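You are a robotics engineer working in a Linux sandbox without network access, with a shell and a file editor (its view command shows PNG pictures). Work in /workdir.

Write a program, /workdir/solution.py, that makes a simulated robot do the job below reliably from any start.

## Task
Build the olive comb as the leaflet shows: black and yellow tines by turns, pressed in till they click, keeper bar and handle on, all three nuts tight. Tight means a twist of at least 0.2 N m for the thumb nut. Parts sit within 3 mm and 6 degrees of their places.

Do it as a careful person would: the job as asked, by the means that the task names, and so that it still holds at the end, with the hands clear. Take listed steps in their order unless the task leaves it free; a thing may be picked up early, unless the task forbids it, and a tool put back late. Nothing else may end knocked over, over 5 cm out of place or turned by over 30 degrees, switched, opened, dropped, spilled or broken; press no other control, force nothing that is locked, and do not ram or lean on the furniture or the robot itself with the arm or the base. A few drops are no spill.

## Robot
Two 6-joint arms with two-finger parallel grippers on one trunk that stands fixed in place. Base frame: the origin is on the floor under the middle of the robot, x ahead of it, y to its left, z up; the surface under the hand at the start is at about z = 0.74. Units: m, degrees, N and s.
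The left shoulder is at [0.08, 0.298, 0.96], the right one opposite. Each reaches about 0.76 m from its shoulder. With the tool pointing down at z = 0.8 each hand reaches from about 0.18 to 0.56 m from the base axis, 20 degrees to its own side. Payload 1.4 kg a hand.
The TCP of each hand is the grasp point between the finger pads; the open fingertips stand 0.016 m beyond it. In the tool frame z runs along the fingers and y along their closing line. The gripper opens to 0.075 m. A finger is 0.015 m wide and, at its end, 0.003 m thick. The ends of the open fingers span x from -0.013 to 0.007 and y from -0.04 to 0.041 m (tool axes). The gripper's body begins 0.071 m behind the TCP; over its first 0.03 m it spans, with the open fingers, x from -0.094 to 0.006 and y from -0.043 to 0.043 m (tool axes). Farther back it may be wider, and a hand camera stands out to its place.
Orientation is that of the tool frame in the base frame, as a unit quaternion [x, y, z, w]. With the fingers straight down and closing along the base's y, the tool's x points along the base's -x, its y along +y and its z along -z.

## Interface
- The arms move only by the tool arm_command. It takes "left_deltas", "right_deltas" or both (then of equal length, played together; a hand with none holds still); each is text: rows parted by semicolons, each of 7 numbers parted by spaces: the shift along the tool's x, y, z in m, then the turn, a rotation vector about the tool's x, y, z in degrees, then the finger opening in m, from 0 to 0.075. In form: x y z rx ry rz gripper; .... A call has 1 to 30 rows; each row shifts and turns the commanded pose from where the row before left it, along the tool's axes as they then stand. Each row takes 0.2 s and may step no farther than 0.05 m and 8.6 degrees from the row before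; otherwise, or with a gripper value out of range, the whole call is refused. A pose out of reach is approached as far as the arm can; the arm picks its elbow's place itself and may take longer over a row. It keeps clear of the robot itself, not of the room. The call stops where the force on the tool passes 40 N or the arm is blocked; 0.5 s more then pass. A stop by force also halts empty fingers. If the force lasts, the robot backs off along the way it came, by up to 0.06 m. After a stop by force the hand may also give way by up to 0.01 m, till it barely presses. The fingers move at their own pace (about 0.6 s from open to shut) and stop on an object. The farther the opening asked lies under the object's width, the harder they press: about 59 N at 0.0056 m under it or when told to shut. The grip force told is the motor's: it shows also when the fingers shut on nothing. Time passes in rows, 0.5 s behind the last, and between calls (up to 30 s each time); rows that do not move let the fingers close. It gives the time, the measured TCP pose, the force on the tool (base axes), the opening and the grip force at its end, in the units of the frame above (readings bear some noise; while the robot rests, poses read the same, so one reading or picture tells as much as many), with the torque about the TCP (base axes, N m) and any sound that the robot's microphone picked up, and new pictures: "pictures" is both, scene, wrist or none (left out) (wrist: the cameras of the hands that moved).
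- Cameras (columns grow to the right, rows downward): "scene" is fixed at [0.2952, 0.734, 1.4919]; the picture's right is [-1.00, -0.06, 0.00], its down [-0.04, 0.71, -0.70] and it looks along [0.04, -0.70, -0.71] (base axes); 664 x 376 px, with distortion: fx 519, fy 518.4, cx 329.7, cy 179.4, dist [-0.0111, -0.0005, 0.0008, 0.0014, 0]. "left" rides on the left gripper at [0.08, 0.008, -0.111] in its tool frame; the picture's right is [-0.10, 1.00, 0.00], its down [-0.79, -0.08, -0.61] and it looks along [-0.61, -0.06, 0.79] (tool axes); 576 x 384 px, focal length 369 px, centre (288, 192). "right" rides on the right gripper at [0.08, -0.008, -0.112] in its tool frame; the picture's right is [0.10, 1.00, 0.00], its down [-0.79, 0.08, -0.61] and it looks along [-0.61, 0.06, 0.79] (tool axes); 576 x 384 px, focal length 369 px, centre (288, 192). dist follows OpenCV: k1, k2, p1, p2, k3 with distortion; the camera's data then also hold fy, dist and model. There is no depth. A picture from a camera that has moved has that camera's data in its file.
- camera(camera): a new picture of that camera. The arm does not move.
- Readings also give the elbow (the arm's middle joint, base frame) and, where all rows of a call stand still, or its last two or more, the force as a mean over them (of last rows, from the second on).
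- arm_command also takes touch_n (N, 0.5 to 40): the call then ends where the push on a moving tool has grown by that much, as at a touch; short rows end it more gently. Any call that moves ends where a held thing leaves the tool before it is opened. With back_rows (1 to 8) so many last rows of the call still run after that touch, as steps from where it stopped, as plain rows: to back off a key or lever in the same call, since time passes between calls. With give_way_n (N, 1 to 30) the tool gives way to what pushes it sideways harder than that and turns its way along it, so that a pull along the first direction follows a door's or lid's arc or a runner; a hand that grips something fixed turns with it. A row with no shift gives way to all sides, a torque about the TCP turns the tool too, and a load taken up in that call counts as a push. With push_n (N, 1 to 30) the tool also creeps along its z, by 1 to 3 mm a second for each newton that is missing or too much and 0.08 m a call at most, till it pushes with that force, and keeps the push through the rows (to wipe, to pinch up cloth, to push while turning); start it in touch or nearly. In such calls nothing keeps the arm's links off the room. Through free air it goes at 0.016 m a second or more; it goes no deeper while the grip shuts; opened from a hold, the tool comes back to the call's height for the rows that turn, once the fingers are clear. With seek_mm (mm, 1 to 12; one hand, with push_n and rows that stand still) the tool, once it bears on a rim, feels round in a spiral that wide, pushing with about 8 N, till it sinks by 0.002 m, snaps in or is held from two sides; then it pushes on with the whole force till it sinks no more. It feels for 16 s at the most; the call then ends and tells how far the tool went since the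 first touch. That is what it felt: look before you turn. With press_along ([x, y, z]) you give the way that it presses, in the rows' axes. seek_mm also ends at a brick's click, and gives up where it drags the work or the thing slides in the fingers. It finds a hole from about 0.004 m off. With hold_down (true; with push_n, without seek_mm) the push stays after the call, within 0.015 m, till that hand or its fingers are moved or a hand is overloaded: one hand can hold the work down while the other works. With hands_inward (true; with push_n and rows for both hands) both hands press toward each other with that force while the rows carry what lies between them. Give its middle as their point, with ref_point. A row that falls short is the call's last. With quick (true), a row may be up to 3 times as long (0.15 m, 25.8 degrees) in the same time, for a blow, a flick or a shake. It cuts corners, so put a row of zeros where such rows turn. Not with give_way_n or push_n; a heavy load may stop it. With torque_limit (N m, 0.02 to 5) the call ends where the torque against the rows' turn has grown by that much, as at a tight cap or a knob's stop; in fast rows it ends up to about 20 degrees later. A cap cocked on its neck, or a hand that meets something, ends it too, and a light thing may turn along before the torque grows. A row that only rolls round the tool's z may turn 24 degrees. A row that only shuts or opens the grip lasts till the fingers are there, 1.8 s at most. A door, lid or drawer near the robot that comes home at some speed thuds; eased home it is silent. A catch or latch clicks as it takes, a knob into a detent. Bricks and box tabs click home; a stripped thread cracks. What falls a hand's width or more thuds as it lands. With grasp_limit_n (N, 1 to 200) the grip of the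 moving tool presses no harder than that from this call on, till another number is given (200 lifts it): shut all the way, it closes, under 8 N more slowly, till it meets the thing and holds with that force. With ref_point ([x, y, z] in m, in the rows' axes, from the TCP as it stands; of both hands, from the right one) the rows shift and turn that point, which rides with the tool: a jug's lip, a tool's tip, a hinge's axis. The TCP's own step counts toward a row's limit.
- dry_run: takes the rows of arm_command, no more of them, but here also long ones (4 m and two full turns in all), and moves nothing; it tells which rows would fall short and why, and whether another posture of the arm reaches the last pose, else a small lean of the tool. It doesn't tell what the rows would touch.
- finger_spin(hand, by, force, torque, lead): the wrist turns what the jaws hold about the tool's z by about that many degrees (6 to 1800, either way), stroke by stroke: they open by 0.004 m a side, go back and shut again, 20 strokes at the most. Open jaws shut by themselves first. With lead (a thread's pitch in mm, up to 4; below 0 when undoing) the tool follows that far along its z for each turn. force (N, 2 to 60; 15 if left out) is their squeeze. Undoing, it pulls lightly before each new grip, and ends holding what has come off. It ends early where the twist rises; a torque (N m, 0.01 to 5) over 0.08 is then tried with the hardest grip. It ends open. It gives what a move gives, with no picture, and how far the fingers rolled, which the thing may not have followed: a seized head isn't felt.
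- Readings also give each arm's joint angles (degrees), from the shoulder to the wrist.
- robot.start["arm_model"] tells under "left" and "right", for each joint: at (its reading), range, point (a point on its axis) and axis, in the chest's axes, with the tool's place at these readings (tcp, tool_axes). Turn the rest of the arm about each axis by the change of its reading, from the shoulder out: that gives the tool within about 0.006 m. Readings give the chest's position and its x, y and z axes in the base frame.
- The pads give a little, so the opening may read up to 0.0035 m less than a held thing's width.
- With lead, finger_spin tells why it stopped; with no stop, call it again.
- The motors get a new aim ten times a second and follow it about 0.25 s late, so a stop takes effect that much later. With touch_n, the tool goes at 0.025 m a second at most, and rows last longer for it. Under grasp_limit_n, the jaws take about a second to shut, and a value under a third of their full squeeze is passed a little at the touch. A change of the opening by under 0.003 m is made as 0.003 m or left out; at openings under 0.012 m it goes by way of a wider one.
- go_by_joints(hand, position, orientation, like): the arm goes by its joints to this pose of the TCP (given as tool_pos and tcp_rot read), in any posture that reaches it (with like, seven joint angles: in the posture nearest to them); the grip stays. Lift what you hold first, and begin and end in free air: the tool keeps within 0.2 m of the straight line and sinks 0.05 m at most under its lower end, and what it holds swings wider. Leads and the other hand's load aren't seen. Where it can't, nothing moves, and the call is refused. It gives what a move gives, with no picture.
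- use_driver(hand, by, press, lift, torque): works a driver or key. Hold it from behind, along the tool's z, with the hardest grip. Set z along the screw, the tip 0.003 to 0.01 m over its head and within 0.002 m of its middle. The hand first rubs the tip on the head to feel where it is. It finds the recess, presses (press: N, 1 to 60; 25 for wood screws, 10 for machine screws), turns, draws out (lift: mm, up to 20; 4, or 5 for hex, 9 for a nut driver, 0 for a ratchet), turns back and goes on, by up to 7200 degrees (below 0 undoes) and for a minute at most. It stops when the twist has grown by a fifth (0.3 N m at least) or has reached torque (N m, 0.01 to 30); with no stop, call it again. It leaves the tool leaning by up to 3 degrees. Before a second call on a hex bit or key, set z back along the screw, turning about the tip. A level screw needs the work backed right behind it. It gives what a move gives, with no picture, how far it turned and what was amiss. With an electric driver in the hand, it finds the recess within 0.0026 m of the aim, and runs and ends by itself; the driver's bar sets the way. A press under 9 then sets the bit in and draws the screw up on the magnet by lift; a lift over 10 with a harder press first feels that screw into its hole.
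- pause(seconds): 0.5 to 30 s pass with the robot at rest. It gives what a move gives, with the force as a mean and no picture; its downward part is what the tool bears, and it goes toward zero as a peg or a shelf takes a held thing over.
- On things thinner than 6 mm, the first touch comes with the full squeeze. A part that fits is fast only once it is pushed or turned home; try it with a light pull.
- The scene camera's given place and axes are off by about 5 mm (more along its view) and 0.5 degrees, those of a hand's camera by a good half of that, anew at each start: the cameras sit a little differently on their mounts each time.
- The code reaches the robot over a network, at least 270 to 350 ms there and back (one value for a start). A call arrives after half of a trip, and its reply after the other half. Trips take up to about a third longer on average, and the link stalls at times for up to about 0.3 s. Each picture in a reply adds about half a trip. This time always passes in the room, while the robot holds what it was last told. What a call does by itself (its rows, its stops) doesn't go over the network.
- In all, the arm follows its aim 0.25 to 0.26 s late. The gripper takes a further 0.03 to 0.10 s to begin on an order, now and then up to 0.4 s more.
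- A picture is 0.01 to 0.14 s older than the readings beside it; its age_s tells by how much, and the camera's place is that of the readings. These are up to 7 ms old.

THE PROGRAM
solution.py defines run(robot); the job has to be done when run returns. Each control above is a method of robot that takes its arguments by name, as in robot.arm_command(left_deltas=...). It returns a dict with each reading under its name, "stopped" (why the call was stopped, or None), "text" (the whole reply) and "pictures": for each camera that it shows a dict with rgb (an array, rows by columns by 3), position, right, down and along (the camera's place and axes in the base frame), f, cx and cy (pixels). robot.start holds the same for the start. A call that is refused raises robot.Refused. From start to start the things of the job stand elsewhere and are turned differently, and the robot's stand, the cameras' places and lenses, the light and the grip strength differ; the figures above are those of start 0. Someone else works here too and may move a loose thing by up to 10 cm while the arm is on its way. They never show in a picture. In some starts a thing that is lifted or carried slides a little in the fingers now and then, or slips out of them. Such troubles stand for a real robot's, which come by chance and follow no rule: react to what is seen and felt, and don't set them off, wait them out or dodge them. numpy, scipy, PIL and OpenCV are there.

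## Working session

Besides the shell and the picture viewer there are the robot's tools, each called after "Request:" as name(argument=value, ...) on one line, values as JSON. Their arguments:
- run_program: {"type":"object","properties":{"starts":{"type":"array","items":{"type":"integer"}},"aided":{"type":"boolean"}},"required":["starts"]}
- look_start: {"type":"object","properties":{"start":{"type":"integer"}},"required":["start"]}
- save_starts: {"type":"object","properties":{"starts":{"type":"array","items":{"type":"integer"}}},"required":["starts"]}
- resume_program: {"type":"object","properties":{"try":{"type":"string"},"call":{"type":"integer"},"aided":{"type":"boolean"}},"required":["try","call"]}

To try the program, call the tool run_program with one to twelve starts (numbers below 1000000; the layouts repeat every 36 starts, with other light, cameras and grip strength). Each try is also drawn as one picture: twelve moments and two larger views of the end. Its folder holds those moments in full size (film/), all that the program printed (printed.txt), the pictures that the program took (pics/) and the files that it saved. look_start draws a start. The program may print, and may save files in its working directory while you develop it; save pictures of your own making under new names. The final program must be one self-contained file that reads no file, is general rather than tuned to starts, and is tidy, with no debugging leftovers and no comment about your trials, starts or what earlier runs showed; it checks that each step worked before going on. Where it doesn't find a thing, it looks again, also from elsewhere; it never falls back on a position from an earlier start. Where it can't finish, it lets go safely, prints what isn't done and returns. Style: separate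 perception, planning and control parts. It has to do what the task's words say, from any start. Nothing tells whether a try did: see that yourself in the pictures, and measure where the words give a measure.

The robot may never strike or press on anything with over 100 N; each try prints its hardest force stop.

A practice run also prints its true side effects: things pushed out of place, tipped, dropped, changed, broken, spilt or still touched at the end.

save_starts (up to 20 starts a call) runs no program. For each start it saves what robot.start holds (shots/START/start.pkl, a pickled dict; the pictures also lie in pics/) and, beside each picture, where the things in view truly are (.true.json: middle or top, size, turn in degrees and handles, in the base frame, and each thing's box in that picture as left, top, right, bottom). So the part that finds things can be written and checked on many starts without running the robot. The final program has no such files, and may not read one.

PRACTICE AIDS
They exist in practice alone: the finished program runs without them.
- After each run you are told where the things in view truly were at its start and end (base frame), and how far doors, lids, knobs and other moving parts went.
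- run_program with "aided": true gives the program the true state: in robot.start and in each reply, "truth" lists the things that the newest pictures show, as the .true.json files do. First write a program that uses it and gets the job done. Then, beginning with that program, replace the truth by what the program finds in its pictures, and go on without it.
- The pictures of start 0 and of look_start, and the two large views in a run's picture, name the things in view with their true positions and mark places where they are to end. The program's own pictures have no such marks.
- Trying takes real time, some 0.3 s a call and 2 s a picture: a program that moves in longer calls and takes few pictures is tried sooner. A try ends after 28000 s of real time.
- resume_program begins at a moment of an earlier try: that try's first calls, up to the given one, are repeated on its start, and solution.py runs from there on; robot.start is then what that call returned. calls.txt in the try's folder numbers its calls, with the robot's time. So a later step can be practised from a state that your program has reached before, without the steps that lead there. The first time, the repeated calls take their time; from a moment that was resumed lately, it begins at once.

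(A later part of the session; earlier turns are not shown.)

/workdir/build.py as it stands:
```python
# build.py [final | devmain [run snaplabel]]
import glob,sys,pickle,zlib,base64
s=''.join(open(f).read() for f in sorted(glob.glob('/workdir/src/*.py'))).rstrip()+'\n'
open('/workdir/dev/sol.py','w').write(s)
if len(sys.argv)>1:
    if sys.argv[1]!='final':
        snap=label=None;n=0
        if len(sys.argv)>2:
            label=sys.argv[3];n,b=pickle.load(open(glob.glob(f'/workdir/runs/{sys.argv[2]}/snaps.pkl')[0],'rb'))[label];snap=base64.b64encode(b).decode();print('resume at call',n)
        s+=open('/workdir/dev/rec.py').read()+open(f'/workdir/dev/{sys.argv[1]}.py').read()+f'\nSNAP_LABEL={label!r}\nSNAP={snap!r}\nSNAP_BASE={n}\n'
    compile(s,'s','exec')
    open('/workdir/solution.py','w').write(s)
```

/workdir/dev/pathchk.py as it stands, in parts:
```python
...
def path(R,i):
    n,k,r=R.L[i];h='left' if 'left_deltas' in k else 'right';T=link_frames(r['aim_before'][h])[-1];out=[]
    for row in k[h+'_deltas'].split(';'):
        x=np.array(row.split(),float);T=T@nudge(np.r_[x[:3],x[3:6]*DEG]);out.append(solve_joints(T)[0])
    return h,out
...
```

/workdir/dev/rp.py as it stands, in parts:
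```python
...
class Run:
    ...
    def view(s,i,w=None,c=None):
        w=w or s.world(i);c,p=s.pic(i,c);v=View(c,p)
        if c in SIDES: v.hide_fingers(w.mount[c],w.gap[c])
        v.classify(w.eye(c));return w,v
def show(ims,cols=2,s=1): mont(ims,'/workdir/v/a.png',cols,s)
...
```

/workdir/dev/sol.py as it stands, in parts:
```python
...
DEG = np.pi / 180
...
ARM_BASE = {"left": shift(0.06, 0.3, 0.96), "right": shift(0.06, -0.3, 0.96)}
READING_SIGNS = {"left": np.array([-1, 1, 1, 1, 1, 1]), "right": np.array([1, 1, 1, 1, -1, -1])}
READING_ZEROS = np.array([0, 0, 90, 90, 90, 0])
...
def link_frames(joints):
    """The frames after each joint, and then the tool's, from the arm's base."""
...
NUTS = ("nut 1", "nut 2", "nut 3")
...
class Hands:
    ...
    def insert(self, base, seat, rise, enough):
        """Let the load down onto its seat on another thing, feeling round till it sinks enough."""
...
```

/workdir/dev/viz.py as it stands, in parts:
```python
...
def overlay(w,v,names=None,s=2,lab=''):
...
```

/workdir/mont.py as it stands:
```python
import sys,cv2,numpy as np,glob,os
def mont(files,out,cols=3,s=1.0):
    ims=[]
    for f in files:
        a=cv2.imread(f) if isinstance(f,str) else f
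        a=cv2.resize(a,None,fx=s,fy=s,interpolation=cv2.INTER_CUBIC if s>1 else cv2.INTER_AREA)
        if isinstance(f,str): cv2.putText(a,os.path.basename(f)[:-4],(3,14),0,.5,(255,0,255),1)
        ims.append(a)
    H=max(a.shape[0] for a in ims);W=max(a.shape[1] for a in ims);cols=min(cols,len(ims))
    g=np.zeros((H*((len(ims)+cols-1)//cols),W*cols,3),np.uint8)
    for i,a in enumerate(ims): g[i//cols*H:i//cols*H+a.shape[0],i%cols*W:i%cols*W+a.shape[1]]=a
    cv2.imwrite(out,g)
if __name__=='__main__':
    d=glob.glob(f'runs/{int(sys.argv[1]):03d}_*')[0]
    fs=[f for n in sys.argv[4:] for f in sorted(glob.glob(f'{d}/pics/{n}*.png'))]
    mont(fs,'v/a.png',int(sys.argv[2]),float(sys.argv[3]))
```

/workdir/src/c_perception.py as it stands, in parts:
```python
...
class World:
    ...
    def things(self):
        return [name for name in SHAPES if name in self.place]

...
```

```bash
cd /workdir && head -c 29000 src/g_job.py
```

```text
# =============================================================================================
# Job: looking for things
# =============================================================================================

SEARCH_SPOTS = np.array(level([(0.3, -0.28), (0.5, -0.45), (0.5, -0.12), (0.3, 0.28), (0.5, 0.4),
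                               (0.5, 0.12), (0.3, 0), (0.68, -0.25), (0.3, -0.55)], TABLE_Z))
BACK_OF_TABLE = np.array(level([(0.8, -0.15), (0.8, 0.2)], TABLE_Z + 0.1))


class Lookout:
    """Moves the cameras to find things."""

    def __init__(self, world, arms):
        self.world, self.arms = world, arms

    def survey(self, start):
        """Find all things, and what the cameras and the arms' readings are off by."""
        world, arms = self.world, self.arms
        world.start_over()
        for side in SIDES:
            over_table = shift(0.35, ARM_BASE[side][1, 3], 0.97) @ leaning(0, 0)
            arms.travel(side, over_table, alone=False)
            world.mount[side] = fit_mount(side, [(arms.view(side), world.gap[side])])
            arms.park(side)
        for name in ("head", "bar", "handle", "rack", *NUTS):
            world.put(name, np.eye(4))
        for colour, slots in RACK_SLOTS.items():
            for tine, slot in zip((t for t in TINES if TINES[t] == colour), slots):
                world.put(tine, slot, spread(0.2, 0.1, 0.5, 0), "rack")
        scenes = [arms.view("scene"), arms.view("scene", start)]
        world.put("head", [*candidates(world, scenes, "head", WORK_AREA), on_table(0.4, 0, 0)][0])
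        find_leaflet(world, scenes)
        self.find("head", scenes, "right")
        self.calibrate("right", "head", (50, -50))
        right = self.overviews(SEARCH_SPOTS[:3])
        for name in (*NUTS, "handle", "bar"):
            self.find(name, scenes[:1] + right, "right")
        left = self.overviews(SEARCH_SPOTS[3:5])
        self.find("rack", scenes[:1] + left, "left")
        self.calibrate("left", "rack", (50, -50))
        self.link_arms()
        if not find_leaflet(world, scenes):
            find_leaflet(world, self.overviews(BACK_OF_TABLE))
        find_table(world, scenes[:1] + right + left)

    def overviews(self, spots):
        return list(filter(None, [self.view_of(spot, 0.42) for spot in spots]))

    def calibrate(self, side, name, rolls):
        """Look at a thing from several sides, which shows what the arm's readings are off by."""
        for roll in rolls:
            self.spot(side, name, self.world.pose(name), 0.3, roll * DEG)

    def link_arms(self):
        """Let the arms look at the head by turns, which ties together what the two of them see."""
        world, head = self.world, self.world.pose("head")
        view = self.view_of(head[:3, 3], 0.3, "left")
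        if not (view and recognise(world, view, "head", head, unmoved=True)):
            raise Lost("head")
        self.calibrate("left", "head", [-50])
        view = self.view_of(head[:3, 3], 0.3, "right")
        if not (view and track(world, view, "head")):
            raise Lost("head")

    def view_of(self, point, distance, side=None, roll=0.0):
        """A view of a point from a hand's camera, or None."""
        side = side or next(filter(self.world.held, SIDES), nearer_side(point))
        tool = viewpoint(self.world, side, point, distance, roll)
        if tool is None:
            return None
        self.arms.travel(side, tool)
        return self.arms.view(side)

    def spot(self, side, name, middle, distance, roll=0.0):
        """A view towards a pose in which a thing was made out, or None."""
        world, view = self.world, self.view_of(middle[:3, 3], distance, side, roll)
        if view and (track(world, view, name) or recognise(world, view, name, world.pose(name))):
            return view
        return None

    def searching_views(self, first):
        yield first
        for side in itertools.filterfalse(self.world.held, SIDES):
            self.arms.park(side)
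        yield [self.arms.view("scene")]
        for spot in SEARCH_SPOTS:
            yield [self.view_of(spot, 0.4, roll=25 * DEG)]

    def find(self, name, first, side=None):
        """Search for a thing in some first views and then all over, and make sure from near."""
        for views in self.searching_views(first):
            for place in candidates(self.world, filter(None, views), name, WORK_AREA)[:2]:
                near = self.view_of(place[:3, 3], 0.32, side)
                if near and recognise(self.world, near, name, place):
                    return
        raise Lost(name)

    def find_again(self, name, side=None):
        world, before = self.world, self.world.pose(name)
        view = self.view_of(before[:3, 3], 0.36, side)
        if not (view and (recognise(world, view, name, before) or track(world, view, name))):
            self.find(name, [view], side)

    def review(self, side, point):
        """Make sure that no loose part has been moved from round about a point."""
        view = self.view_of(point, 0.33, side)
        for name in self.world.loose_parts() if view else ():
            if track(self.world, view, name) is False:
                raise Lost(name)

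    def glance(self, side, name):
        """Look at a thing, and at what the hand holds, from where the hand is.

        Tells whether the thing showed well.
        """
        view = self.arms.view(side)
        if self.world.held(side):
            track(self.world, view, self.world.held(side))
        before = self.world.pose(name)
        seen = track(self.world, view, name)
        if seen is False or displacement(name, before, self.world.pose(name)) > 14 * MM:
            raise Lost(name)
        return seen

    def make_sure(self, side, name):
        """Glance at a thing; if that leaves doubt, look at it from a better place."""
        before = self.world.pose(name)
        if not self.glance(side, name):
            self.find_again(name, side)
            if displacement(name, before, self.world.pose(name)) > 14 * MM:
                raise Lost(name)

    def sits(self, side, step):
        """Whether a part shows on its seat."""
        for roll in (0, 50 * DEG, -50 * DEG):
            view = self.spot(side, "head", self.world.pose(step.name), 0.24, roll)
            height = view and height_over_seat(self.world, view, step.name, step.seat)
            if height is not None and height < 3 * MM:
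                return True
        return False


# =============================================================================================
# Job: handling things
# =============================================================================================

CARRY_Z = TABLE_Z + 15 * MM
POISED_Z = TABLE_Z + 36 * MM     # open fingers are just above the things that lie on the table
HOVER = 5 * MM
FEELING = [shift(radius * MM * np.cos(2.4 * i), radius * MM * np.sin(2.4 * i))
           for i, radius in enumerate([0, 0, 0, *np.linspace(0.8, 2.6, 9)])]
STIRRING = [shift(radius * MM * np.cos(4.5 * radius), radius * MM * np.sin(4.5 * radius))
            for radius in 4 * np.sqrt(np.linspace(0, 1, 30))]
LIGHT_PUSH = 4


class Hands:
    """Takes things, one at a time, and puts them where they should go."""

    def __init__(self, world, arms, lookout):
        self.world, self.arms, self.lookout = world, arms, lookout
        self.side, self.grip, self.origin = "left", None, None
        self.intent = np.eye(4)     # the tool pose that the last move was for

    @property
    def load(self):
        return self.world.held(self.side)

    @property
    def leading_point(self):
        """The point of the load that has to find its seat, in the tool's frame."""
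        return (self.world.place[self.load] @ shift(y=HANDLE_HOLE * (self.load == "handle")))[:3, 3]

    def reach_for(self, side, name, hold, opening, back, alone=True):
        """Bring the open fingers round a thing, guided by the hand's camera."""
        world, arms, base = self.world, self.arms, self.world.parent[name] or name

        def tool():
            return world.pose(name) @ hold

        self.intent = tool()
        least = TABLE_Z if length(arms.miss(side, world.pose(name))) < 50 * MM else TRAVEL_Z
        arms.travel(side, stand_off(world, side, tool(), back), least, alone)
        self.lookout.make_sure(side, base)
        self.side, arms.opening[side] = side, opening
        if base == name:
            arms.travel(side, raised(world, side, tool(), POISED_Z), TABLE_Z, alone)
            self.lookout.glance(side, name)
            arms.settle(side, raised(world, side, tool(), POISED_Z), 3 * MM)
        arms.travel(side, tool(), TABLE_Z, alone)
        if base not in ("head", *NUTS):     # these show badly from so near
            self.lookout.glance(side, base)
        if length(arms.miss(side, tool()) * [1, 1, 0.7]) > 7 * MM:
            raise Lost(base)
        arms.settle(side, tool(), 1.2 * MM)

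    def take(self, name, choice):
        """Grip a thing as planned."""
        world, arms, grips = self.world, self.arms, GRIPS[name]
        side, grip, turned = SIDES[choice[0]], choice[1], grips.turns[choice[2]]
        hold, width, base = grips.tools[grip, 0], grips.widths[grip], world.parent[name] or name
        self.reach_for(side, name, turned @ hold, width + TAKING, 70 * MM)
        arms.set_fingers(side, 0)
        world.jostle(base, TOUCHED)
        if abs(world.gap[side] - width + MM) > 3 * MM:
            arms.set_fingers(side, width + TAKING)
            raise Lost(base)
        self.grip, self.origin = grip, (world.parent[name], world.place[name])
        world.put(name, world.pose(name) @ turned)
        world.clasp(name, side, hold, GRIPPED)

    def best_turn(self, place, rise):
        """Of the turns that leave the load alike, the one that suits the hand at a place."""
        costs = costs_at(self.world, self.load, place, LEAVING, rise)
        choice = cheapest(costs[SIDES.index(self.side), self.grip])
        if not choice:
            raise Trouble(f"the place of the {self.load} is out of reach")
        return GRIPS[self.load].turns[choice]

    def set_down(self, place):
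        """Lay the load on the table."""
        tool = place @ self.best_turn(place, 0.0) @ inverse(self.world.place[self.load])
        self.arms.travel(self.side, shift(z=HOVER) @ tool, CARRY_Z)
        self.arms.glide(self.side, shift(z=-MM) @ tool, 6 * MM, free=False)
        self.let_go(None, place)

    def insert(self, base, seat, rise, enough):
        """Let the load down onto its seat on another thing, feeling round till it sinks enough."""
        world, arms, side, name = self.world, self.arms, self.side, self.load
        seat = seat @ self.best_turn(world.pose(base) @ seat, rise)

        def tool(height):
            return shift(z=height) @ world.pose(base) @ seat @ inverse(world.place[name])

        def sink(aside):
            """Lower the load till it meets something; returns how far above its seat that is."""
            for height in [*np.arange(rise - 10 * MM, 8 * MM, -22 * MM), -MM]:
                if arms.miss(side, tool(0))[2] > height:
                    arms.glide(side, aside @ tool(height), 6 * MM, free=False)
                if arms.miss(side, tool(0))[2] > height + 5 * MM:
                    break
            return arms.miss(side, tool(0))[2]

        self.intent = tool(0)
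        for count, aside in enumerate(FEELING):
            if count % 4 == 0:
                offsets = (25 * MM, 45 * MM) if name == "bar" else (55 * MM, 0)
                arms.travel(side, stand_off(world, side, tool(rise + HOVER), *offsets), CARRY_Z)
                self.lookout.make_sure(side, base)
                arms.travel(side, tool(rise + HOVER), CARRY_Z)
                arms.settle(side, tool(rise + HOVER), 2 * MM, self.leading_point)
            self.lookout.glance(side, base)
            arms.settle(side, aside @ tool(rise + HOVER), 0.8 * MM, self.leading_point)
            above = sink(aside)
            if above > enough and name == "handle":
                arms.bear_down(side, STIRRING @ tool(above), world.pose(side)[:3, 3], LIGHT_PUSH)
                world.jostle(base, 2 * TOUCHED)
                above = sink(aside)
            if above < enough:
                return
            world.jostle(base, TOUCHED / 2)
            arms.glide(side, aside @ tool(rise + HOVER))
        raise Trouble(f"the {name} does not go onto its seat")

    def let_go(self, base, place):
        """Open the fingers, and note where the load now is."""
        world, name = self.world, self.load
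        world.put(name, place, SEATED if base else np.zeros(6), base)
        world.jostle(base or name, TOUCHED if base else NUDGED)
        self.arms.set_fingers(self.side, GRIPS[name].widths[self.grip] + LEAVING)

    def put_back(self):
        base, place = self.origin
        if base:
            self.insert(base, place, TINE_PEG, 5 * MM)
            self.let_go(base, place)
        else:
            self.set_down(place)

    def move(self, name, place):
        """Take a thing to another place on the table."""
        choice = plan_grip(self.world, name, place)
        if not choice:
            raise Trouble(f"the {name} cannot be moved")
        self.lookout.review(SIDES[choice[0]], place[:3, 3])
        self.take(name, choice)
        self.set_down(place)
        self.lookout.find_again(name, self.side)

    def slide(self, name, side, hold, opening, way):
        """Touch a thing, and take it along the table."""
        world, arms = self.world, self.arms
        self.reach_for(side, name, shift(z=HOVER) @ hold, opening, 50 * MM)
        start = world.pose(name)
        tools = between(start, way @ start, np.linspace(-0.35, 1.2, 20).clip(0, 1)) @ hold
        push = LIGHT_PUSH * (name in NUTS) * ramp(np.arange(len(tools)), -1, 2)
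        arms.glide(side, tools[0], free=False)
        arms.bear_down(side, tools, start[:3, 3], push)
        arms.glide(side, shift(z=HOVER) @ tools[-1])
        world.place[name] = way @ start
        world.jostle(name, NUDGED)
        self.lookout.find_again(name, side)

    def bring_within_reach(self, name):
        """If no hand can grip a loose part, slide it, or take away what lies before it."""
        for _ in range(3):
            if can_take(self.world, name):
                break
            if sliding := plan_slide(self.world, name):
                self.slide(name, *sliding)
            elif clearing := plan_clearing(self.world, name):
                self.move(*clearing)


# =============================================================================================
# Job: turning a nut
# =============================================================================================

THREAD = 6.5 * MM       # a nut rests on its stud this far above its seat, till it is turned
SNUG = 0.15             # N m by which the twist grows when a nut has come down
TIGHT = 0.32            # N m as they are read, which is with the wrist's friction
WRINGS = 3              # at first much of the twist can be mere rubbing, so one is not enough
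HOLD_DOWN = 10          # N that keep the comb from swerving under the hand that wrings


class NutRunner:
    """Runs a nut down its stud, stroke by stroke, and tightens it."""

    def __init__(self, hands, step):
        self.world, self.arms, self.hands, self.step = hands.world, hands.arms, hands, step
        self.side = self.hold = self.span = None
        self.twists = []        # what the nut has borne since it became snug

    @property
    def nut(self):
        return self.world.pose(self.step.name)

    @property
    def height(self):
        return self.world.place[self.step.name][2, 3] - self.step.seat[2, 3]

    def tools(self, angles):
        return np.array([self.nut @ turn(z=-angle) @ self.hold for angle in angles])

    def bear(self, angles, forces, **options):
        return self.arms.bear_down(self.side, self.tools(angles), self.nut[:3, 3], forces, **options)

    def aim(self):
        """Put one hand's open fingers astride an end of the comb, and the other's round the nut."""
        world, hands, name = self.world, self.hands, self.step.name
        plan = plan_stroke(world, self.step)
        if not plan:
            raise Trouble(f"the {name} cannot be turned where it is")
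        self.side, self.hold, self.span, post = plan

        def off_post():
            return length(self.arms.miss(OTHER[self.side], world.pose("head") @ post))

        if off_post() > 12 * MM:
            hands.reach_for(OTHER[self.side], "head", post, GRIPS["end"].widths[0], 70 * MM)
        hands.reach_for(self.side, name, self.hold, NUT_WIDTH + LEAVING, 55 * MM, alone=False)
        if off_post() > 18 * MM:
            raise Lost("head")

    def grip(self, squeeze):
        self.arms.set_fingers(self.side, 0, squeeze)
        if abs(self.world.gap[self.side] - NUT_WIDTH + MM) > 3 * MM:
            self.arms.set_fingers(self.side, NUT_WIDTH + LEAVING)
            raise Lost("head")

    def angle(self):
        return -yaw_of(inverse(self.nut) @ self.world.pose(self.side) @ inverse(self.hold))

    def release(self, drift):
        """Let go of the nut, and note how far it has gone down and the head may have turned."""
        world, name = self.world, self.step.name
        sunk = min(PITCH * self.angle() / (2 * np.pi), self.height)
        self.arms.set_fingers(self.side, NUT_WIDTH + LEAVING)
        world.place[name] = shift(z=-sunk) @ world.place[name]
        world.loosen_about("head", self.nut, spread(1.5, 0, 0, drift))

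    def stroke(self):
        """Grip the nut, turn it and let it go. Tells whether it became snug."""
        self.grip(FULL_GRIP if self.height < 1.4 * PITCH else 15)
        free = self.bear(np.arange(self.span, DEG, -15 * DEG)[::-1], 0, torque_limit=SNUG)
        snug = "torque" in (self.arms.reply["stopped"] or "")
        self.release(0.6 if free else 3)
        if not free and not snug:
            raise Trouble(f"the {self.side} arm was stopped as it turned the {self.step.name}")
        return snug

    def run_down(self):
        turned = 0.0
        for strokes in itertools.count():
            if strokes % 4 == 0:
                self.aim()
            else:
                back = self.tools(np.arange(0, self.span - DEG, 15 * DEG)[::-1])
                self.arms.follow(self.side, self.world.joints_for(self.side, back)[0], quick=True)
            if self.stroke():
                return
            turned += self.span
            if turned / (2 * np.pi) > 1.6 * THREAD / PITCH:
                raise Trouble(f"the {self.step.name} does not take the thread")

    def wring(self):
        """Turn the snug nut on with the hardest grip. Returns the twist that it bears."""
        self.aim()
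        self.grip(FULL_GRIP)
        angles = np.arange(-10, 61, 5).clip(0, 45) * DEG
        self.bear(angles, HOLD_DOWN * ramp(np.arange(len(angles)), -1, 2))
        twist = self.arms.twist(self.side, self.nut[:3, 3])
        self.bear([self.angle() - 4 * DEG] * 3, np.linspace(HOLD_DOWN, 0, 3))
        self.release(4)
        return twist

    def tighten(self):
        for _ in range(2 * WRINGS + 1):
            if len(self.twists) >= WRINGS and self.twists[-1] >= TIGHT:
                return
            if not self.twists:
                self.run_down()
            twist = self.wring()
            self.twists = [*self.twists, twist] if twist > SNUG else []
        raise Trouble(f"the {self.step.name} does not get tight")


# =============================================================================================
# Job: the steps
# =============================================================================================

SURVEYS, TRIES = 3, 12


class Job:
    def __init__(self, robot):
        self.start = robot.start
        self.world = World(robot.start["pictures"]["scene"])
        self.arms = Arms(robot, self.world)
        self.lookout = Lookout(self.world, self.arms)
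        self.hands = Hands(self.world, self.arms, self.lookout)
        self.steps, self.runners = None, {}
        self.arranged = 0       # the number of next steps for which the things are well placed

    def build(self):
        self.look_round()
        while self.steps:
            self.persist(self.steps[0])
            self.steps.pop(0)

    def look_round(self):
        for _ in range(SURVEYS):
            try:
                self.lookout.survey(self.start)
                self.steps = leaflet_steps(self.world)
                return
            except Trouble as new:
                trouble = new
        raise trouble

    def persist(self, step):
        """Do a step; after trouble, set right what can be set right and go on with it."""
        trouble = None
        for _ in range(TRIES):
            try:
                if isinstance(trouble, Lost):
                    self.lookout.find_again(trouble.name)
                elif trouble and self.hands.load:
                    with contextlib.suppress(Trouble):
                        self.hands.put_back()
                return self.do(step)
            except Trouble as new:
                trouble, self.arranged = new, 0
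                self.world.mishaps.append(self.hands.intent)
        raise trouble

    def arrange(self):
        for name in self.world.loose_parts():
            self.hands.bring_within_reach(name)
        moves, served = plan_arrangement(self.world, self.steps)
        for name, place in moves:
            self.hands.move(name, place)
        self.arranged = served

    def do(self, step):
        if self.arranged <= 0 and not self.hands.load:
            self.arrange()
        if self.world.parent[step.name] != "head":
            self.fit(step)
        if step.name in NUTS:
            self.runners.setdefault(step.name, NutRunner(self.hands, step)).tighten()
            self.arranged = 0       # the head has crept while the nut was turned
        if step.name not in TINES and not self.lookout.sits(self.hands.side, step):
            raise Trouble(f"the {step.name} does not sit on its seat")
        self.arranged -= 1

    def fit(self, step):
        world, arms, hands, name = self.world, self.arms, self.hands, step.name
        if hands.load not in (None, name):
            hands.put_back()
        if not hands.load:
            choice = plan_grip(world, name, world.pose("head") @ step.seat, step.rise)
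            if not choice:
                raise Trouble(f"the {name} or its seat is out of reach")
            hands.take(name, choice)
        clicks = arms.clicks
        hands.insert("head", step.seat, step.rise, step.enough)
        for force in (22, 29, 36) if name in TINES else ():
            if arms.clicks == clicks:
                arms.press(hands.side, world.pose(name)[:3, 3], force)
        if name in TINES and arms.clicks == clicks:
            raise Trouble(f"the {name} does not click")
        hands.let_go("head", shift(z=THREAD * (name in NUTS)) @ step.seat)

    def withdraw(self):
        """Let go of what is still held, and take the hands clear."""
        with contextlib.suppress(Trouble):
            if self.hands.load:
                self.hands.put_back()
        for side in SIDES:
            with contextlib.suppress(Trouble):
                if self.world.held(side):
                    self.arms.touch_down(side)
                    self.hands.let_go(None, self.world.pose(self.hands.load))
                self.arms.park(side)


def run(robot):
    job = Job(robot)
    try:
        job.build()
    except (Trouble, robot.Refused) as trouble:
        undone = ", ".join(step.name for step in job.steps) if job.steps else "the whole comb"
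        print(f"Stopped because {trouble}. Not done: {undone}.")
    job.withdraw()
```

```bash
cd /workdir && tail -c +29001 src/g_job.py; cat dev/rec.py dev/x4.py dev/x5.py; cat dev/tr.sh dev/lg.sh; cat dev/rp.py
```

```text
# ---------------- dev only
import pickle, time as _time, traceback, base64, zlib
np.set_printoptions(precision=2, suppress=True, linewidth=200)
_OUT = []
import sys as _sys, types as _types
_m = _sys.modules['solx'] = _types.ModuleType('solx')
for _c in (Lead, Step): _c.__module__ = 'solx'; setattr(_m, _c.__name__, _c)
_REC = None
def say(*a):
    _OUT.append('[%d %.0f] ' % (len(_REC.log) - 1, _REC.t) + ' '.join(('%.2f' % x) if isinstance(x, float) else str(x) for x in a))
class Rec:
    def __init__(s, robot):
        global _REC
        _REC = s
        s.robot = robot; s.start = robot.start; s.Refused = robot.Refused; s.log = [('start', {}, robot.start)]; s.t = robot.start.get('time', 0); s.snaps = {}; s.job = None; s.t0 = _time.time()
    def __getattr__(s, name):
        def f(**kw):
            r = getattr(s.robot, name)(**kw)
            k = dict(r); s.t = r.get('time', s.t)
            if r.get('pictures'):
                k['pictures'] = {c: {**p, 'rgb': None} for c, p in r['pictures'].items()}
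                if s.job: k['world'] = zlib.compress(pickle.dumps(s.job.world.__dict__), 1)
            if s.job: k['aim_before'] = dict(s.job.arms.aim)
            k['real'] = _time.time() - s.t0
            s.log.append((name, kw, k))
            extra = [l for l in r['text'].split('\n') if 'out of reach' in l or not l.startswith(('time', 'left', 'right', 'chest', 'stops so', 'stopped'))]
            if name != 'camera' and (extra or r.get('stopped')): say('  TEXT', r.get('stopped') or '', '|'.join(extra)[:300])
            return r
        return f
    def snap(s, label):
        j = s.job
        s.snaps[label] = (len(s.log) - 1 + SNAP_BASE * (s.start['time'] > 0), zlib.compress(pickle.dumps((j.world.__dict__, {k: v for k, v in j.arms.__dict__.items() if k not in ('robot', 'world', 'reply')}, {k: v for k, v in j.__dict__.items() if k not in ('arms', 'world', 'lookout', 'hands', 'start', 'runners')}, {k: v for k, v in j.hands.__dict__.items() if k not in ('arms', 'world', 'lookout')})), 1))
        say('SNAP', label); say('  stretch', *[j.world.errors[h][STRETCH] / DEG for h in SIDES])
    def save(s):
        say('real time', _time.time() - s.t0, 'cpu', _time.process_time(), 'pictures', sum(len(r.get('pictures') or ()) for _, _, r in s.log))
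        pickle.dump(s.log, open('log.pkl', 'wb')); pickle.dump(s.snaps, open('snaps.pkl', 'wb')); open('out.txt', 'w').write('\n'.join(_OUT) + '\n')
_fitted = fitted
_M = []
def fitted(*a, **k):
    t, m = _fitted(*a, **k); _M.append('%d/%d' % (m.shown, m.expected)); return t, m
def _seeing(f):
    def g(world, view, name, *a, **k):
        before = world.place[name]; _M.clear()
        tool = world.pose(view.camera)
        ok = f(world, view, name, *a, **k); d = inverse(before) @ world.place[name]
        say('  ' + f.__name__, view.camera, name, ok, *_M, (d[:3, 3] / MM).round(1), (rotation_vector(d) / DEG).round(1), 'arm', ((world.pose(view.camera) - tool)[:3, 3] / MM).round(1))
        return ok
    return g
track, recognise = _seeing(track), _seeing(recognise)
def _moving(f):
    def g(self, side, goal, *a, **k):
        r = f(self, side, goal, *a, **k)
        say('   ', f.__name__, side[0], (goal[:3, 3] / MM).round(), 'lean %d' % round(np.arccos(min(1, -goal[2, 2])) / DEG), 'miss', (self.miss(side, goal) / MM).round(1), 'bias', (self.lead[side].terms[:, 0] / DEG).round(1), self.lead[side].terms[:, 1].round(1), 'F', self.reply[side + '_contact_force'], 'gap %.1f' % (self.world.gap[side] / MM))
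        return r
    return g
Arms.travel, Arms.glide = _moving(Arms.travel), _moving(Arms.glide)
def _short(x):
    if isinstance(x, np.ndarray): return '(%.3f %.3f %d)' % (x[0, 3], x[1, 3], yaw_of(x) / DEG) if x.shape == (4, 4) else str(x.round(3)) if x.size < 7 else 'arr%d' % len(x)
    if isinstance(x, Step): return x.name
    if isinstance(x, View): return 'v'
    if isinstance(x, (tuple, list)): return '(' + ' '.join(map(_short, x)) + ')'
    return '%.4f' % x if isinstance(x, float) else str(x)[:30]
def _traced(f):
    def g(self, *a, **k):
        say('>', f.__name__, *map(_short, a))
        r = f(self, *a, **k)
        if r is not None: say('<', f.__name__, _short(r))
        return r
    return g
for _c, _names in ((Hands, 'take insert set_down let_go move put_back slide'), (NutRunner, 'wring run_down'), (Lookout, 'survey find_again find sits review'), (Arms, 'press twist')):
    for _n in _names.split():
        if hasattr(_c, _n): setattr(_c, _n, _traced(getattr(_c, _n)))
_hos = height_over_seat
def height_over_seat(world, view, name, seat):
    _M.clear(); h = _hos(world, view, name, seat); say('  HEIGHT', name, h and float(h / MM), *_M, truth(name[:3], world.pose(name)[:3, 3])); return h
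_pa = plan_arrangement
def plan_arrangement(world, steps):
    t = _time.process_time(); m = _pa(world, steps); say('  PLAN', _short(m[::-1]), 'cpu', _time.process_time() - t); return m
_do = Job.do
def _do2(self, step):
    try: return _do(self, step)
    except Trouble as t:
        say('TROUBLE', t, [f.name for f in traceback.extract_tb(t.__traceback__) if f.name != 'g'][2:]); _REC.snap('trouble%d' % (len(_REC.log) - 1)); raise
Job.do = _do2
def truth(name, near=None):
    for _, _, r in _REC.log[::-1]:
        if r.get('pictures'):
            ts = [t for t in r.get('truth') or [] if name in t['name']]
            if near is not None: ts = sorted(ts, key=lambda t: length(np.array(t['centre']) - near))[:1]
            return [(t['centre'], t['yaw'], t['tilt']) for t in ts]
def run(robot):
    rec = Rec(robot)
    try:
        resumed = robot.start.get('time', 1) > 0
        if resumed:
            first = robot.start if 'left_tool_pos' in robot.start else robot.pause(seconds=0.5)
            rec.start = {**first, 'pictures': {'scene': dict(right=[1, 0, 0], down=[0, 1, 0], along=[0, 0, 1], position=[0, 0, 0])}}
        job = rec.job = Job(rec)
        if SNAP and resumed:
            w, a, j, h = pickle.loads(zlib.decompress(base64.b64decode(SNAP)))
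            job.world.__dict__.update(w); job.arms.__dict__.update(a); job.__dict__.update(j); job.hands.__dict__.update(h)
        main(job, rec, SNAP_LABEL if resumed else None)
    except Exception:
        say(traceback.format_exc()); print(_OUT[-1][-200:])
    finally:
        rec.save()
def main(job, rec, label):
    w, a = job.world, job.arms
    if not label:
        job.look_round(); rec.snap('surveyed')
    try:
        while job.steps:
            rec.snap(job.steps[0].name)
            job.persist(job.steps[0]); job.steps.pop(0)
        print('done')
    except Trouble as t: print('GAVE UP', t); say('GAVE UP', t)
    job.withdraw()
def main(job, rec, label):
    w, a = job.world, job.arms
    if not label:
        job.look_round(); rec.snap('surveyed'); job.steps = job.steps[11:]
    try:
        while job.steps:
            rec.snap(job.steps[0].name)
            job.persist(job.steps[0]); job.steps.pop(0)
        print('done')
    except Trouble as t: print('GAVE UP', t); say('GAVE UP', t)
    job.withdraw()
#!/bin/bash
# tr.sh RUNPREFIX : troubles per start
for d in /workdir/runs/$1*; do echo "== $(basename $d)"; awk '/SNAP [a-z]/ && !/SNAP trouble/ {s=$4" "$5" "$6} /TROUBLE|GAVE|Error/ {print s": "$0}' $d/out.txt | sed "s/TROUBLE the //; s/is not where it was/LOST/; s/'//g" | cut -c1-170; done
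#!/bin/bash
# lg.sh RUN from to : log lines between calls
awk -v a=$2 -v b=$3 '{n=substr($1,2)+0} n>=a && n<=b' /workdir/runs/$1/out.txt | sed 's/bias.*F/F/; s/  */ /g' | cut -c1-${4:-170}
import pickle,glob,zlib,sys,os,numpy as np,cv2,json
sys.path.insert(0,'/workdir');sys.path.insert(0,'/workdir/dev')
from mont import mont
from sol import *
import sol as S
from viz import overlay
np.set_printoptions(precision=2,suppress=True,linewidth=200)
class U(pickle.Unpickler):
    def find_class(s,m,n): return getattr(S,n) if m in('solution','__main__','solx') else super().find_class(m,n)
def loads(b):
    import io;return U(io.BytesIO(b)).load()
def upgraded(d):
    w=World.__new__(World);w.__dict__.update(d)
    if len(w.errors['left'])==27:
        n=World(dict(right=[1,0,0],down=[0,1,0],along=[0,0,1],position=[0,0,0]))
        idx=np.concatenate([np.delete(b,np.arange(12,18)) if k in SIDES else b for k,b in n.block.items()])
        n.covariance[np.ix_(idx,idx)]=w.covariance;w.covariance=n.covariance;w.block=n.block
        w.errors={s:np.insert(e,12,np.zeros(6)) for s,e in w.errors.items()}
    return w
class Run:
    def __init__(s,run):
        s.d=sorted(glob.glob(f'/workdir/runs/{run}*'))[0] if not os.path.isdir(f'/workdir/runs/{run}') else f'/workdir/runs/{run}';s.L=pickle.load(open(s.d+'/log.pkl','rb'))
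        s.P=[i for i,(n,k,r) in enumerate(s.L) if r.get('pictures')]
    def pic(s,i,c=None):
        r=s.L[i][2];c=c or list(r['pictures'])[0];p=dict(r['pictures'][c])
        if p['rgb'] is None: p['rgb']=cv2.imread(sorted(glob.glob(f'{s.d}/pics/*_{c}.png'),key=lambda f:int(os.path.basename(f).split('_')[0]))[-sum(1 for k in s.P if k>=i and c in s.L[k][2]['pictures'])])[...,::-1]
        return c,p
    def bgr(s,i,c=None):
        a=np.ascontiguousarray(s.pic(i,c)[1]['rgb'][...,::-1]).copy();cv2.putText(a,str(i),(3,22),0,.7,(255,255,0),2);return a
    def world(s,i):
        w=upgraded(loads(zlib.decompress(s.L[i][2]['world'])));s.read(w,i);return w
    def read(s,w,i):
        a=Arms.__new__(Arms);a.world=w
        while 'left_tool_pos' not in s.L[i][2]: i-=1
        a.take_readings(s.L[i][2])
    def view(s,i,w=None,c=None):
        w=w or s.world(i);c,p=s.pic(i,c);v=View(c,p)
        if c in SIDES: v.hide_fingers(w.mount[c],w.gap[c])
        v.classify(w.eye(c));return w,v
def show(ims,cols=2,s=1): mont(ims,'/workdir/v/a.png',cols,s)
if __name__=='__main__':
    R=Run(sys.argv[1]);print(R.P);show([R.bgr(int(i)) for i in sys.argv[4:]],int(sys.argv[2]),float(sys.argv[3]))
def snap(run,label):
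    n,b=pickle.load(open(f'/workdir/runs/{run}/snaps.pkl','rb'))[label];w,a,j=loads(zlib.decompress(b))[:3];return upgraded(w),a,j
```

```bash
cd /workdir && sh dev/tr.sh 023 | cut -c1-150 | head -70; cat dev/far.py; cat dev/ed.py
```

```text
== 023_start106
bar  : [47 126] nut 2 LOST [arrange, move, take, reach_for, glance]
bar  : [55 154] nut 2 LOST [arrange, move, take, reach_for, glance]
bar  : [63 182] nut 2 LOST [arrange, move, take, reach_for, glance]
bar  : [71 212] nut 2 LOST [arrange, move, take, reach_for, glance]
bar  : [79 241] nut 2 LOST [arrange, move, take, reach_for, glance]
bar  : [87 272] nut 2 LOST [arrange, move, take, reach_for, glance]
bar  : [95 302] nut 2 LOST [arrange, move, take, reach_for, glance]
bar  : [103 332] nut 2 LOST [arrange, move, take, reach_for, glance]
bar  : [111 363] nut 2 LOST [arrange, move, take, reach_for, glance]
bar  : [119 392] nut 2 LOST [arrange, move, take, reach_for, glance]
bar  : [127 422] nut 2 LOST [arrange, move, take, reach_for, glance]
bar  : [135 453] nut 2 LOST [arrange, move, take, reach_for, glance]
bar  : [135 453] GAVE UP the nut 2 LOST
== 023_start38
nut 3 : [549 1439] head LOST [tighten, wring, aim, reach_for, make_sure, glance]
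nut 3 : [570 1507] head LOST [tighten, wring, aim, reach_for, make_sure, glance]
== 023_start44
nut 1 : [442 1141] nut 1 LOST [fit, take, reach_for, glance]
nut 1 : [448 1159] nut 1 LOST [fit, take, reach_for, glance]
nut 1 : [454 1179] nut 1 LOST [fit, take, reach_for, glance]
nut 1 : [460 1199] nut 1 LOST [fit, take, reach_for, glance]
nut 1 : [466 1218] nut 1 LOST [fit, take, reach_for, glance]
nut 1 : [472 1238] nut 1 LOST [fit, take, reach_for, glance]
nut 1 : [478 1257] nut 1 LOST [fit, take, reach_for, glance]
nut 1 : [484 1278] nut 1 LOST [fit, take, reach_for, glance]
nut 1 : [490 1299] nut 1 LOST [fit, take, reach_for, glance]
nut 1 : [496 1318] nut 1 LOST [fit, take, reach_for, glance]
nut 1 : [502 1337] nut 1 LOST [fit, take, reach_for, glance]
nut 1 : [508 1356] nut 1 LOST [fit, take, reach_for, glance]
nut 1 : [508 1356] GAVE UP the nut 1 LOST
== 023_start54
nut 2 : [336 817] head LOST [tighten, wring, aim, reach_for, make_sure, glance]
nut 1 : [563 1420] nut 1 cannot be turned where it is [tighten, run_down, aim]
nut 1 : [687 1769] head LOST [tighten, wring, aim, reach_for, make_sure, glance]
== 023_start77
nut 3 : ValueError: cannot convert float NaN to integer
== 023_start90
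bar  : [55 133] handle LOST [arrange, bring_within_reach, slide, reach_for, make_sure, glance]
nut 2 : [267 695] head LOST [tighten, run_down, stroke, grip]
handle  : [465 1225] handle cannot be brought to its place [arrange, plan_arrangement, plan_arrangement]
handle  : [465 1225] handle cannot be brought to its place [arrange, plan_arrangement, plan_arrangement]
handle  : [465 1225] handle cannot be brought to its place [arrange, plan_arrangement, plan_arrangement]
handle  : [465 1225] handle cannot be brought to its place [arrange, plan_arrangement, plan_arrangement]
handle  : [465 1225] handle cannot be brought to its place [arrange, plan_arrangement, plan_arrangement]
handle  : [465 1225] handle cannot be brought to its place [arrange, plan_arrangement, plan_arrangement]
handle  : [465 1225] handle cannot be brought to its place [arrange, plan_arrangement, plan_arrangement]
handle  : [465 1225] handle cannot be brought to its place [arrange, plan_arrangement, plan_arrangement]
handle  : [465 1225] handle cannot be brought to its place [arrange, plan_arrangement, plan_arrangement]
handle  : [465 1225] handle cannot be brought to its place [arrange, plan_arrangement, plan_arrangement]
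handle  : [465 1225] handle cannot be brought to its place [arrange, plan_arrangement, plan_arrangement]
handle  : [465 1225] handle cannot be brought to its place [arrange, plan_arrangement, plan_arrangement]
handle  : [465 1225] GAVE UP the handle cannot be brought to its place
import sys,re; sys.path.insert(0,'dev')
from rp import *
for d in sorted(glob.glob('runs/0[12]*')):
    if not os.path.exists(d+'/log.pkl') or not os.path.exists(d+'/out.txt'): continue
    try: R=Run(os.path.basename(d))
    except Exception as e: continue
    lines={}
    for l in open(d+'/out.txt'):
        m=re.match(r'\[(\d+) ',l)
        if m and ' track ' in l: lines[int(m[1])]=l.strip()
    prev=None
    for i in R.P:
        c=list(R.L[i][2]['pictures'])[0]
        if c=='scene' or i==0: continue
        k=i
        while 'left_tool_pos' not in R.L[k][2]: k-=1
        q=(np.delete(R.L[k][2][c+'_joint angles'],2)-READING_ZEROS)*READING_SIGNS[c]
        if prev and prev[0]==c and q[2]<-36 and q[1]>62 and R.L[k][2][c+'_tool_pos'][2]<.79 and i-prev[2]==2 and q[2]-prev[1][2]<-10: print(d[5:],prev[2],i,prev[1][1:3].round(),q[1:3].round(),re.sub(' +',' ',lines.get(i,''))[8:])
        prev=(c,q,i)
def sub(f,a,b):
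    import glob
    f=f if '/' in f else glob.glob(f'/workdir/src/{f}_*.py')[0]
    s=open(f).read(); assert s.count(a)==1,(f,s.count(a),a); open(f,'w').write(s.replace(a,b,1))
def cut(f,a,z,b):
    "replace from a up to (not including) z"
    import glob
    f=f if '/' in f else glob.glob(f'/workdir/src/{f}_*.py')[0]
    s=open(f).read(); assert s.count(a)==1,(f,s.count(a),a); i=s.index(a); j=s.index(z,i+len(a)) if z else len(s); open(f,'w').write(s[:i]+b+s[j:])
```

```bash
cd /workdir && sh dev/lg.sh 023_start106 40 56 200; sh dev/lg.sh 023_start44 436 449 200
```

```text
[40 103] travel r [449. 0. 918.] lean 24 miss [1.4 0.9 0.3] F [0.0, -1.1, -1.3] gap 75.1
[41 103] track right head True 362/441 367/445 [1.3 1.1 0. ] [ 0. -0. 0.] arm [-1.4 0.6 -0.2]
[41 103] SNAP surveyed
[41 103] stretch [ 0.01 0. -0. -0.04 0.01 -0.01] [ 0.06 -0.01 -0.02 -0.01 -0. 0.02]
[41 103] SNAP bar
[41 103] stretch [ 0.01 0. -0. -0.04 0.01 -0.01] [ 0.06 -0.01 -0.02 -0.01 -0. 0.02]
[41 103] PLAN (5 ((nut 2 (0.466 -0.281 0)) (head (0.351 0.079 100)))) cpu 8.92
[41 103] > move nut 2 (0.466 -0.281 0)
[41 103] > review right [ 0.47 -0.28 0.74]
[42 117] travel r [ 428. -286. 936.] lean 0 miss [-0.8 1.7 -1.4] F [3.2, 1.5, 1.3] gap 75.1
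[43 117] track right bar None 0/0 0/0 [ 0. 0. -0.] [0. 0. 0.] arm [0. 0. 0.]
[43 117] track right handle True 59/65 [-0.1 -1.1 -0. ] [-0. -0. -0.4] arm [-0. 0.8 0.9]
[43 117] track right nut 1 True 26/26 [-1.2 0.6 -0. ] [-0. 0. -0.] arm [-0.1 0.1 0.1]
[43 117] track right nut 2 None 8/8 [0. 0. 0.] [-0. 0. -0.] arm [0. 0. 0.]
[43 117] track right nut 3 None 0/0 0/0 [0. 0. 0.] [ 0. 0. -0.] arm [0. 0. 0.]
[43 117] > take nut 2 (1 7 0)
[44 123] travel r [ 696. -218. 802.] lean 53 miss [ 0.8 -3.7 0.5] F [3.0, 1.0, 0.8] gap 75.1
[45 123] track right nut 2 True 41/41 [ 0.7 -0.2 -0. ] [0. 0. 0.] arm [-0.4 0.2 -0.3]
[46 126] travel r [ 753. -218. 791.] lean 53 miss [-1.6 0.6 -2.9] F [-10.7, -1.4, 3.0] gap 42.8
[47 126] track right nut 2 False 0/55 0/55 [0. 0. 0.] [ 0. -0. 0.] arm [0. 0. 0.]
[47 126] TROUBLE the nut 2 is not where it was ['arrange', 'move', 'take', 'reach_for', 'glance']
[47 126] SNAP trouble47
[47 126] stretch [-0. 0. -0. -0.03 0. -0.01] [ 0.03 -0. 0.01 0.05 -0.02 -0.01]
[47 126] > find_again nut 2
[48 131] travel r [ 594. -242. 893.] lean 36 miss [ 1.7 -1.4 0.6] F [3.6, 1.1, 0.9] gap 42.8
[49 131] recognise right nut 2 True 26/26 26/26 [ 0.4 -0.8 0. ] [0. 0. 0.] arm [-0. 0. -0.]
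[49 131] PLAN (5 ((nut 2 (0.516 -0.381 0)) (head (0.351 0.079 100)))) cpu 8.74
[49 131] > move nut 2 (0.516 -0.381 0)
[49 131] > review right [ 0.52 -0.38 0.74]
[50 143] travel r [ 478. -377. 936.] lean 0 miss [-0.9 1.7 0.1] F [-4.1, 1.0, -2.4] gap 42.8
[51 143] track right bar None 0/0 0/0 [0. 0. 0.] [ 0. -0. -0.] arm [0. 0. 0.]
[51 143] track right handle None 0/0 0/0 [-0. -0. 0.] [-0. -0. 0.] arm [0. 0. 0.]
[51 143] track right nut 1 True 1/21 23/23 [5.8 8.7 0. ] [-0. 0. 0.] arm [-0.2 -0.4 -0.2]
[51 143] track right nut 2 None 0/0 0/0 [0. 0. 0.] [-0. 0. -0.] arm [0. 0. 0.]
[51 143] track right nut 3 True 6/19 17/17 [1.2 6.8 0. ] [ 0. 0. -0.] arm [-0. -0.4 -0.2]
[51 143] > take nut 2 (1 7 1)
[52 150] travel r [ 699. -236. 802.] lean 53 miss [ 2.3 -1.2 1.5] F [-1.0, -0.5, 1.4] gap 42.8
[53 150] track right nut 2 True 39/41 [ 0.2 -0. -0. ] [-0. 0. -0.] arm [ 0.1 -0.2 0.5]
[54 154] travel r [ 754. -222. 791.] lean 53 miss [0.2 3.8 1.8] F [-2.4, -0.7, 0.2] gap 42.8
[55 154] track right nut 2 False 2/56 4/56 [0. 0. 0.] [-0. -0. -0.] arm [0. 0. 0.]
[55 154] TROUBLE the nut 2 is not where it was ['arrange', 'move', 'take', 'reach_for', 'glance']
[55 154] SNAP trouble55
[55 154] stretch [-0. 0. -0. -0.03 0. -0.01] [-0.05 0.02 0.04 0.06 -0.1 0. ]
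[55 154] > find_again nut 2
[56 159] travel r [ 594. -243. 893.] lean 36 miss [-0.7 -1.4 -2.6] F [6.2, -0.2, 0.8] gap 42.8
[436 1127] > sits right handle
[437 1130] travel r [ 345. -128. 899.] lean 0 miss [ 1.5 -0.2 3.4] F [-0.3, -1.2, 0.0] gap 35.7
[438 1130] track right head True 373/404 [-0.6 -3.5 -0. ] [0. 0. 0.5] arm [0.2 0.2 0.7]
[438 1130] HEIGHT handle 1.29 77/89 [([0.368, -0.117, 0.753], -63.0, 0)]
[438 1130] < sits True
[438 1130] SNAP nut 1
[438 1130] stretch [ 0.16 -0.02 -0.02 -0.03 0.05 -0.06] [ 0.01 -0.01 0.02 -0. -0.11 -0.03]
[438 1130] > take nut 1 (1 4 23)
[439 1137] travel r [ 620. -427. 820.] lean 30 miss [ 2.3 3. -1.1] F [-4.3, 0.4, 0.0] gap 35.7
[440 1137] track right nut 1 True 45/45 [0.1 0. 0. ] [-0. 0. -0.] arm [-0.3 -0.3 -0.3]
[441 1141] travel r [ 654. -436. 793.] lean 30 miss [ 2.1 -2.2 2.2] F [-4.4, 0.8, 1.3] gap 42.6
[442 1141] track right nut 1 False 0/57 2/54 [0. 0. 0.] [-0. 0. 0.] arm [0. 0. 0.]
[442 1141] TROUBLE the nut 1 is not where it was ['fit', 'take', 'reach_for', 'glance']
[442 1141] SNAP trouble442
[442 1141] stretch [ 0.17 -0.02 -0.02 -0.03 0.05 -0.06] [ 0. -0.01 0.02 0. -0.11 -0.03]
[442 1141] > find_again nut 1
[443 1146] travel r [ 526. -411. 925.] lean 24 miss [ 0.5 -0.8 0.3] F [-0.5, 1.1, -0.6] gap 42.6
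[444 1146] recognise right nut 1 True 27/27 27/27 [0.9 2.4 0. ] [-0. 0. -0.] arm [-0. -0.1 -0. ]
[444 1146] PLAN (1 ()) cpu 5.03
[444 1146] > take nut 1 (1 4 0)
[445 1156] travel r [ 620. -435. 820.] lean 30 miss [2.1 2.5 5.9] F [0.2, 0.9, 0.7] gap 42.6
[446 1156] track right nut 1 True 44/44 [ 0.1 -1.3 -0. ] [0. 0. 0.] arm [0.2 0.9 0.1]
[447 1159] travel r [ 655. -436. 793.] lean 30 miss [-0.6 -2.2 -5.1] F [-13.5, 3.5, 1.2] gap 42.6
[448 1159] track right nut 1 True 0/57 39/46 [18.2 15. 0. ] [-0. -0. -0.] arm [-0.5 -0.6 -0.8]
[448 1159] TROUBLE the nut 1 is not where it was ['fit', 'take', 'reach_for', 'glance']
[448 1159] SNAP trouble448
[448 1159] stretch [ 0.16 -0.02 -0.02 -0.03 0.05 -0.06] [-0.01 0.02 0.04 0. -0.11 -0.03]
[448 1159] > find_again nut 1
[449 1164] travel r [ 544. -399. 925.] lean 24 miss [-3.1 0.2 -2.6] F [4.0, -1.6, 0.8] gap 42.6
```

```bash
cd /workdir && export OMP_NUM_THREADS=1 && python build.py && cat > dev/q1.py <<'E'
import sys; sys.path.insert(0,'dev')
from rp import *
ims=[]
for run,ids in (('023_start44',(440,442,446,448)),('023_start106',(45,47))):
    R=Run(run)
    for i in ids:
        w,v=R.view(i)
        r=R.L[i-1][2]
        q=(np.delete(r['right_joint angles'],2)-READING_ZEROS)*READING_SIGNS['right']
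        print(i,q,(w.joints['right']/DEG).round(2),r['right_tool_pos'],(ARM_BASE['right']@link_frames(q*DEG)[-1])[:3,3].round(4)*1000, r['right_elbow'], r.get('chest position'), r.get('chest axes'))
        ims.append(overlay(w,v,[n for n in w.things() if n in NUTS]))
show(ims,2,0.9)
E
cat dev/viz.py; python dev/q1.py
```

```text
import numpy as np,cv2
import sol as S
def overlay(w,v,names=None,s=2,lab=''):
    a=cv2.resize(np.clip(v.rgb,0,255).astype(np.uint8)[...,::-1],None,fx=s,fy=s,interpolation=cv2.INTER_CUBIC).copy()
    e=w.expected_edges(v,names or w.things())
    if len(e.points):
        p,_,_=w.project(v,e)
        for x in p: cv2.circle(a,tuple(int(c) for c in ((x+.5)*s-.5)*16),int(8*s),(255,0,255),-1,cv2.LINE_AA,4)
    cv2.putText(a,str(lab),(3,22),0,.7,(255,255,0),2)
    return a
440 [-12.2  58.6 -34.4 -56.3  -1.6  -3. ] [-12.19  58.54 -34.39 -56.29  -1.63  -3.  ] [0.6302, -0.4257, 0.8254] [ 630.2 -425.7  824.9] [0.3001, -0.3521, 1.0979] [0.0001, -0.0, 0.96] [[1.0, 0.0, 0.0], [0.0, 1.0, 0.0], [0.0, 0.0, 1.0]]
442 [-12.8  74.2 -59.4 -47.5  -1.7  -3.2] [-12.79  74.32 -59.75 -47.32  -1.72  -3.23] [0.6635, -0.4396, 0.8019] [ 663.1 -439.6  801.4] [0.327, -0.361, 1.032] [0.0001, -0.0, 0.96] [[1.0, 0.0, 0.0], [0.0, 1.0, 0.0], [0.0, 0.0, 1.0]]
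446 [-14.2  58.6 -36.1 -54.4   6.5  11.8] [-14.23  58.53 -35.97 -54.48   6.55  11.79] [0.6294, -0.4341, 0.8325] [ 629.6 -433.9  832.5] [0.298, -0.36, 1.098] [0.0001, -0.0, 0.96] [[1.0, 0.0, 0.0], [0.0, 1.0, 0.0], [0.0, 0.0, 1.0]]
448 [-13.9  76.8 -63.5 -44.6   6.2  11.1] [-13.88  76.92 -63.66 -44.55   6.15  11.09] [0.6615, -0.4389, 0.7942] [ 661.4 -439.   794.6] [0.3289, -0.366, 1.0199] [0.0001, -0.0, 0.96] [[1.0, 0.0, 0.0], [0.0, 1.0, 0.0], [0.0, 0.0, 1.0]]
45 [  8.2  58.4 -18.4 -96.8  -4.2  -2.3] [  8.18  58.43 -18.38 -96.78  -4.19  -2.27] [0.7025, -0.2182, 0.8181] [ 702.7 -217.9  818.6] [0.3021, -0.2652, 1.0978] [0.0001, -0.0, 0.9599] [[1.0, 0.0, 0.0], [0.0, 1.0, 0.0], [0.0, 0.0, 1.0]]
47 [  7.7  77.1 -52.7 -81.2  -4.   -1.6] [  7.72  77.06 -52.55 -81.29  -4.02  -1.63] [0.7568, -0.216, 0.8038] [ 757.  -216.2  804.2] [0.335, -0.2628, 1.019] [0.0001, -0.0, 0.9599] [[1.0, 0.0, 0.0], [0.0, 1.0, 0.0], [0.0, 0.0, 1.0]]
```

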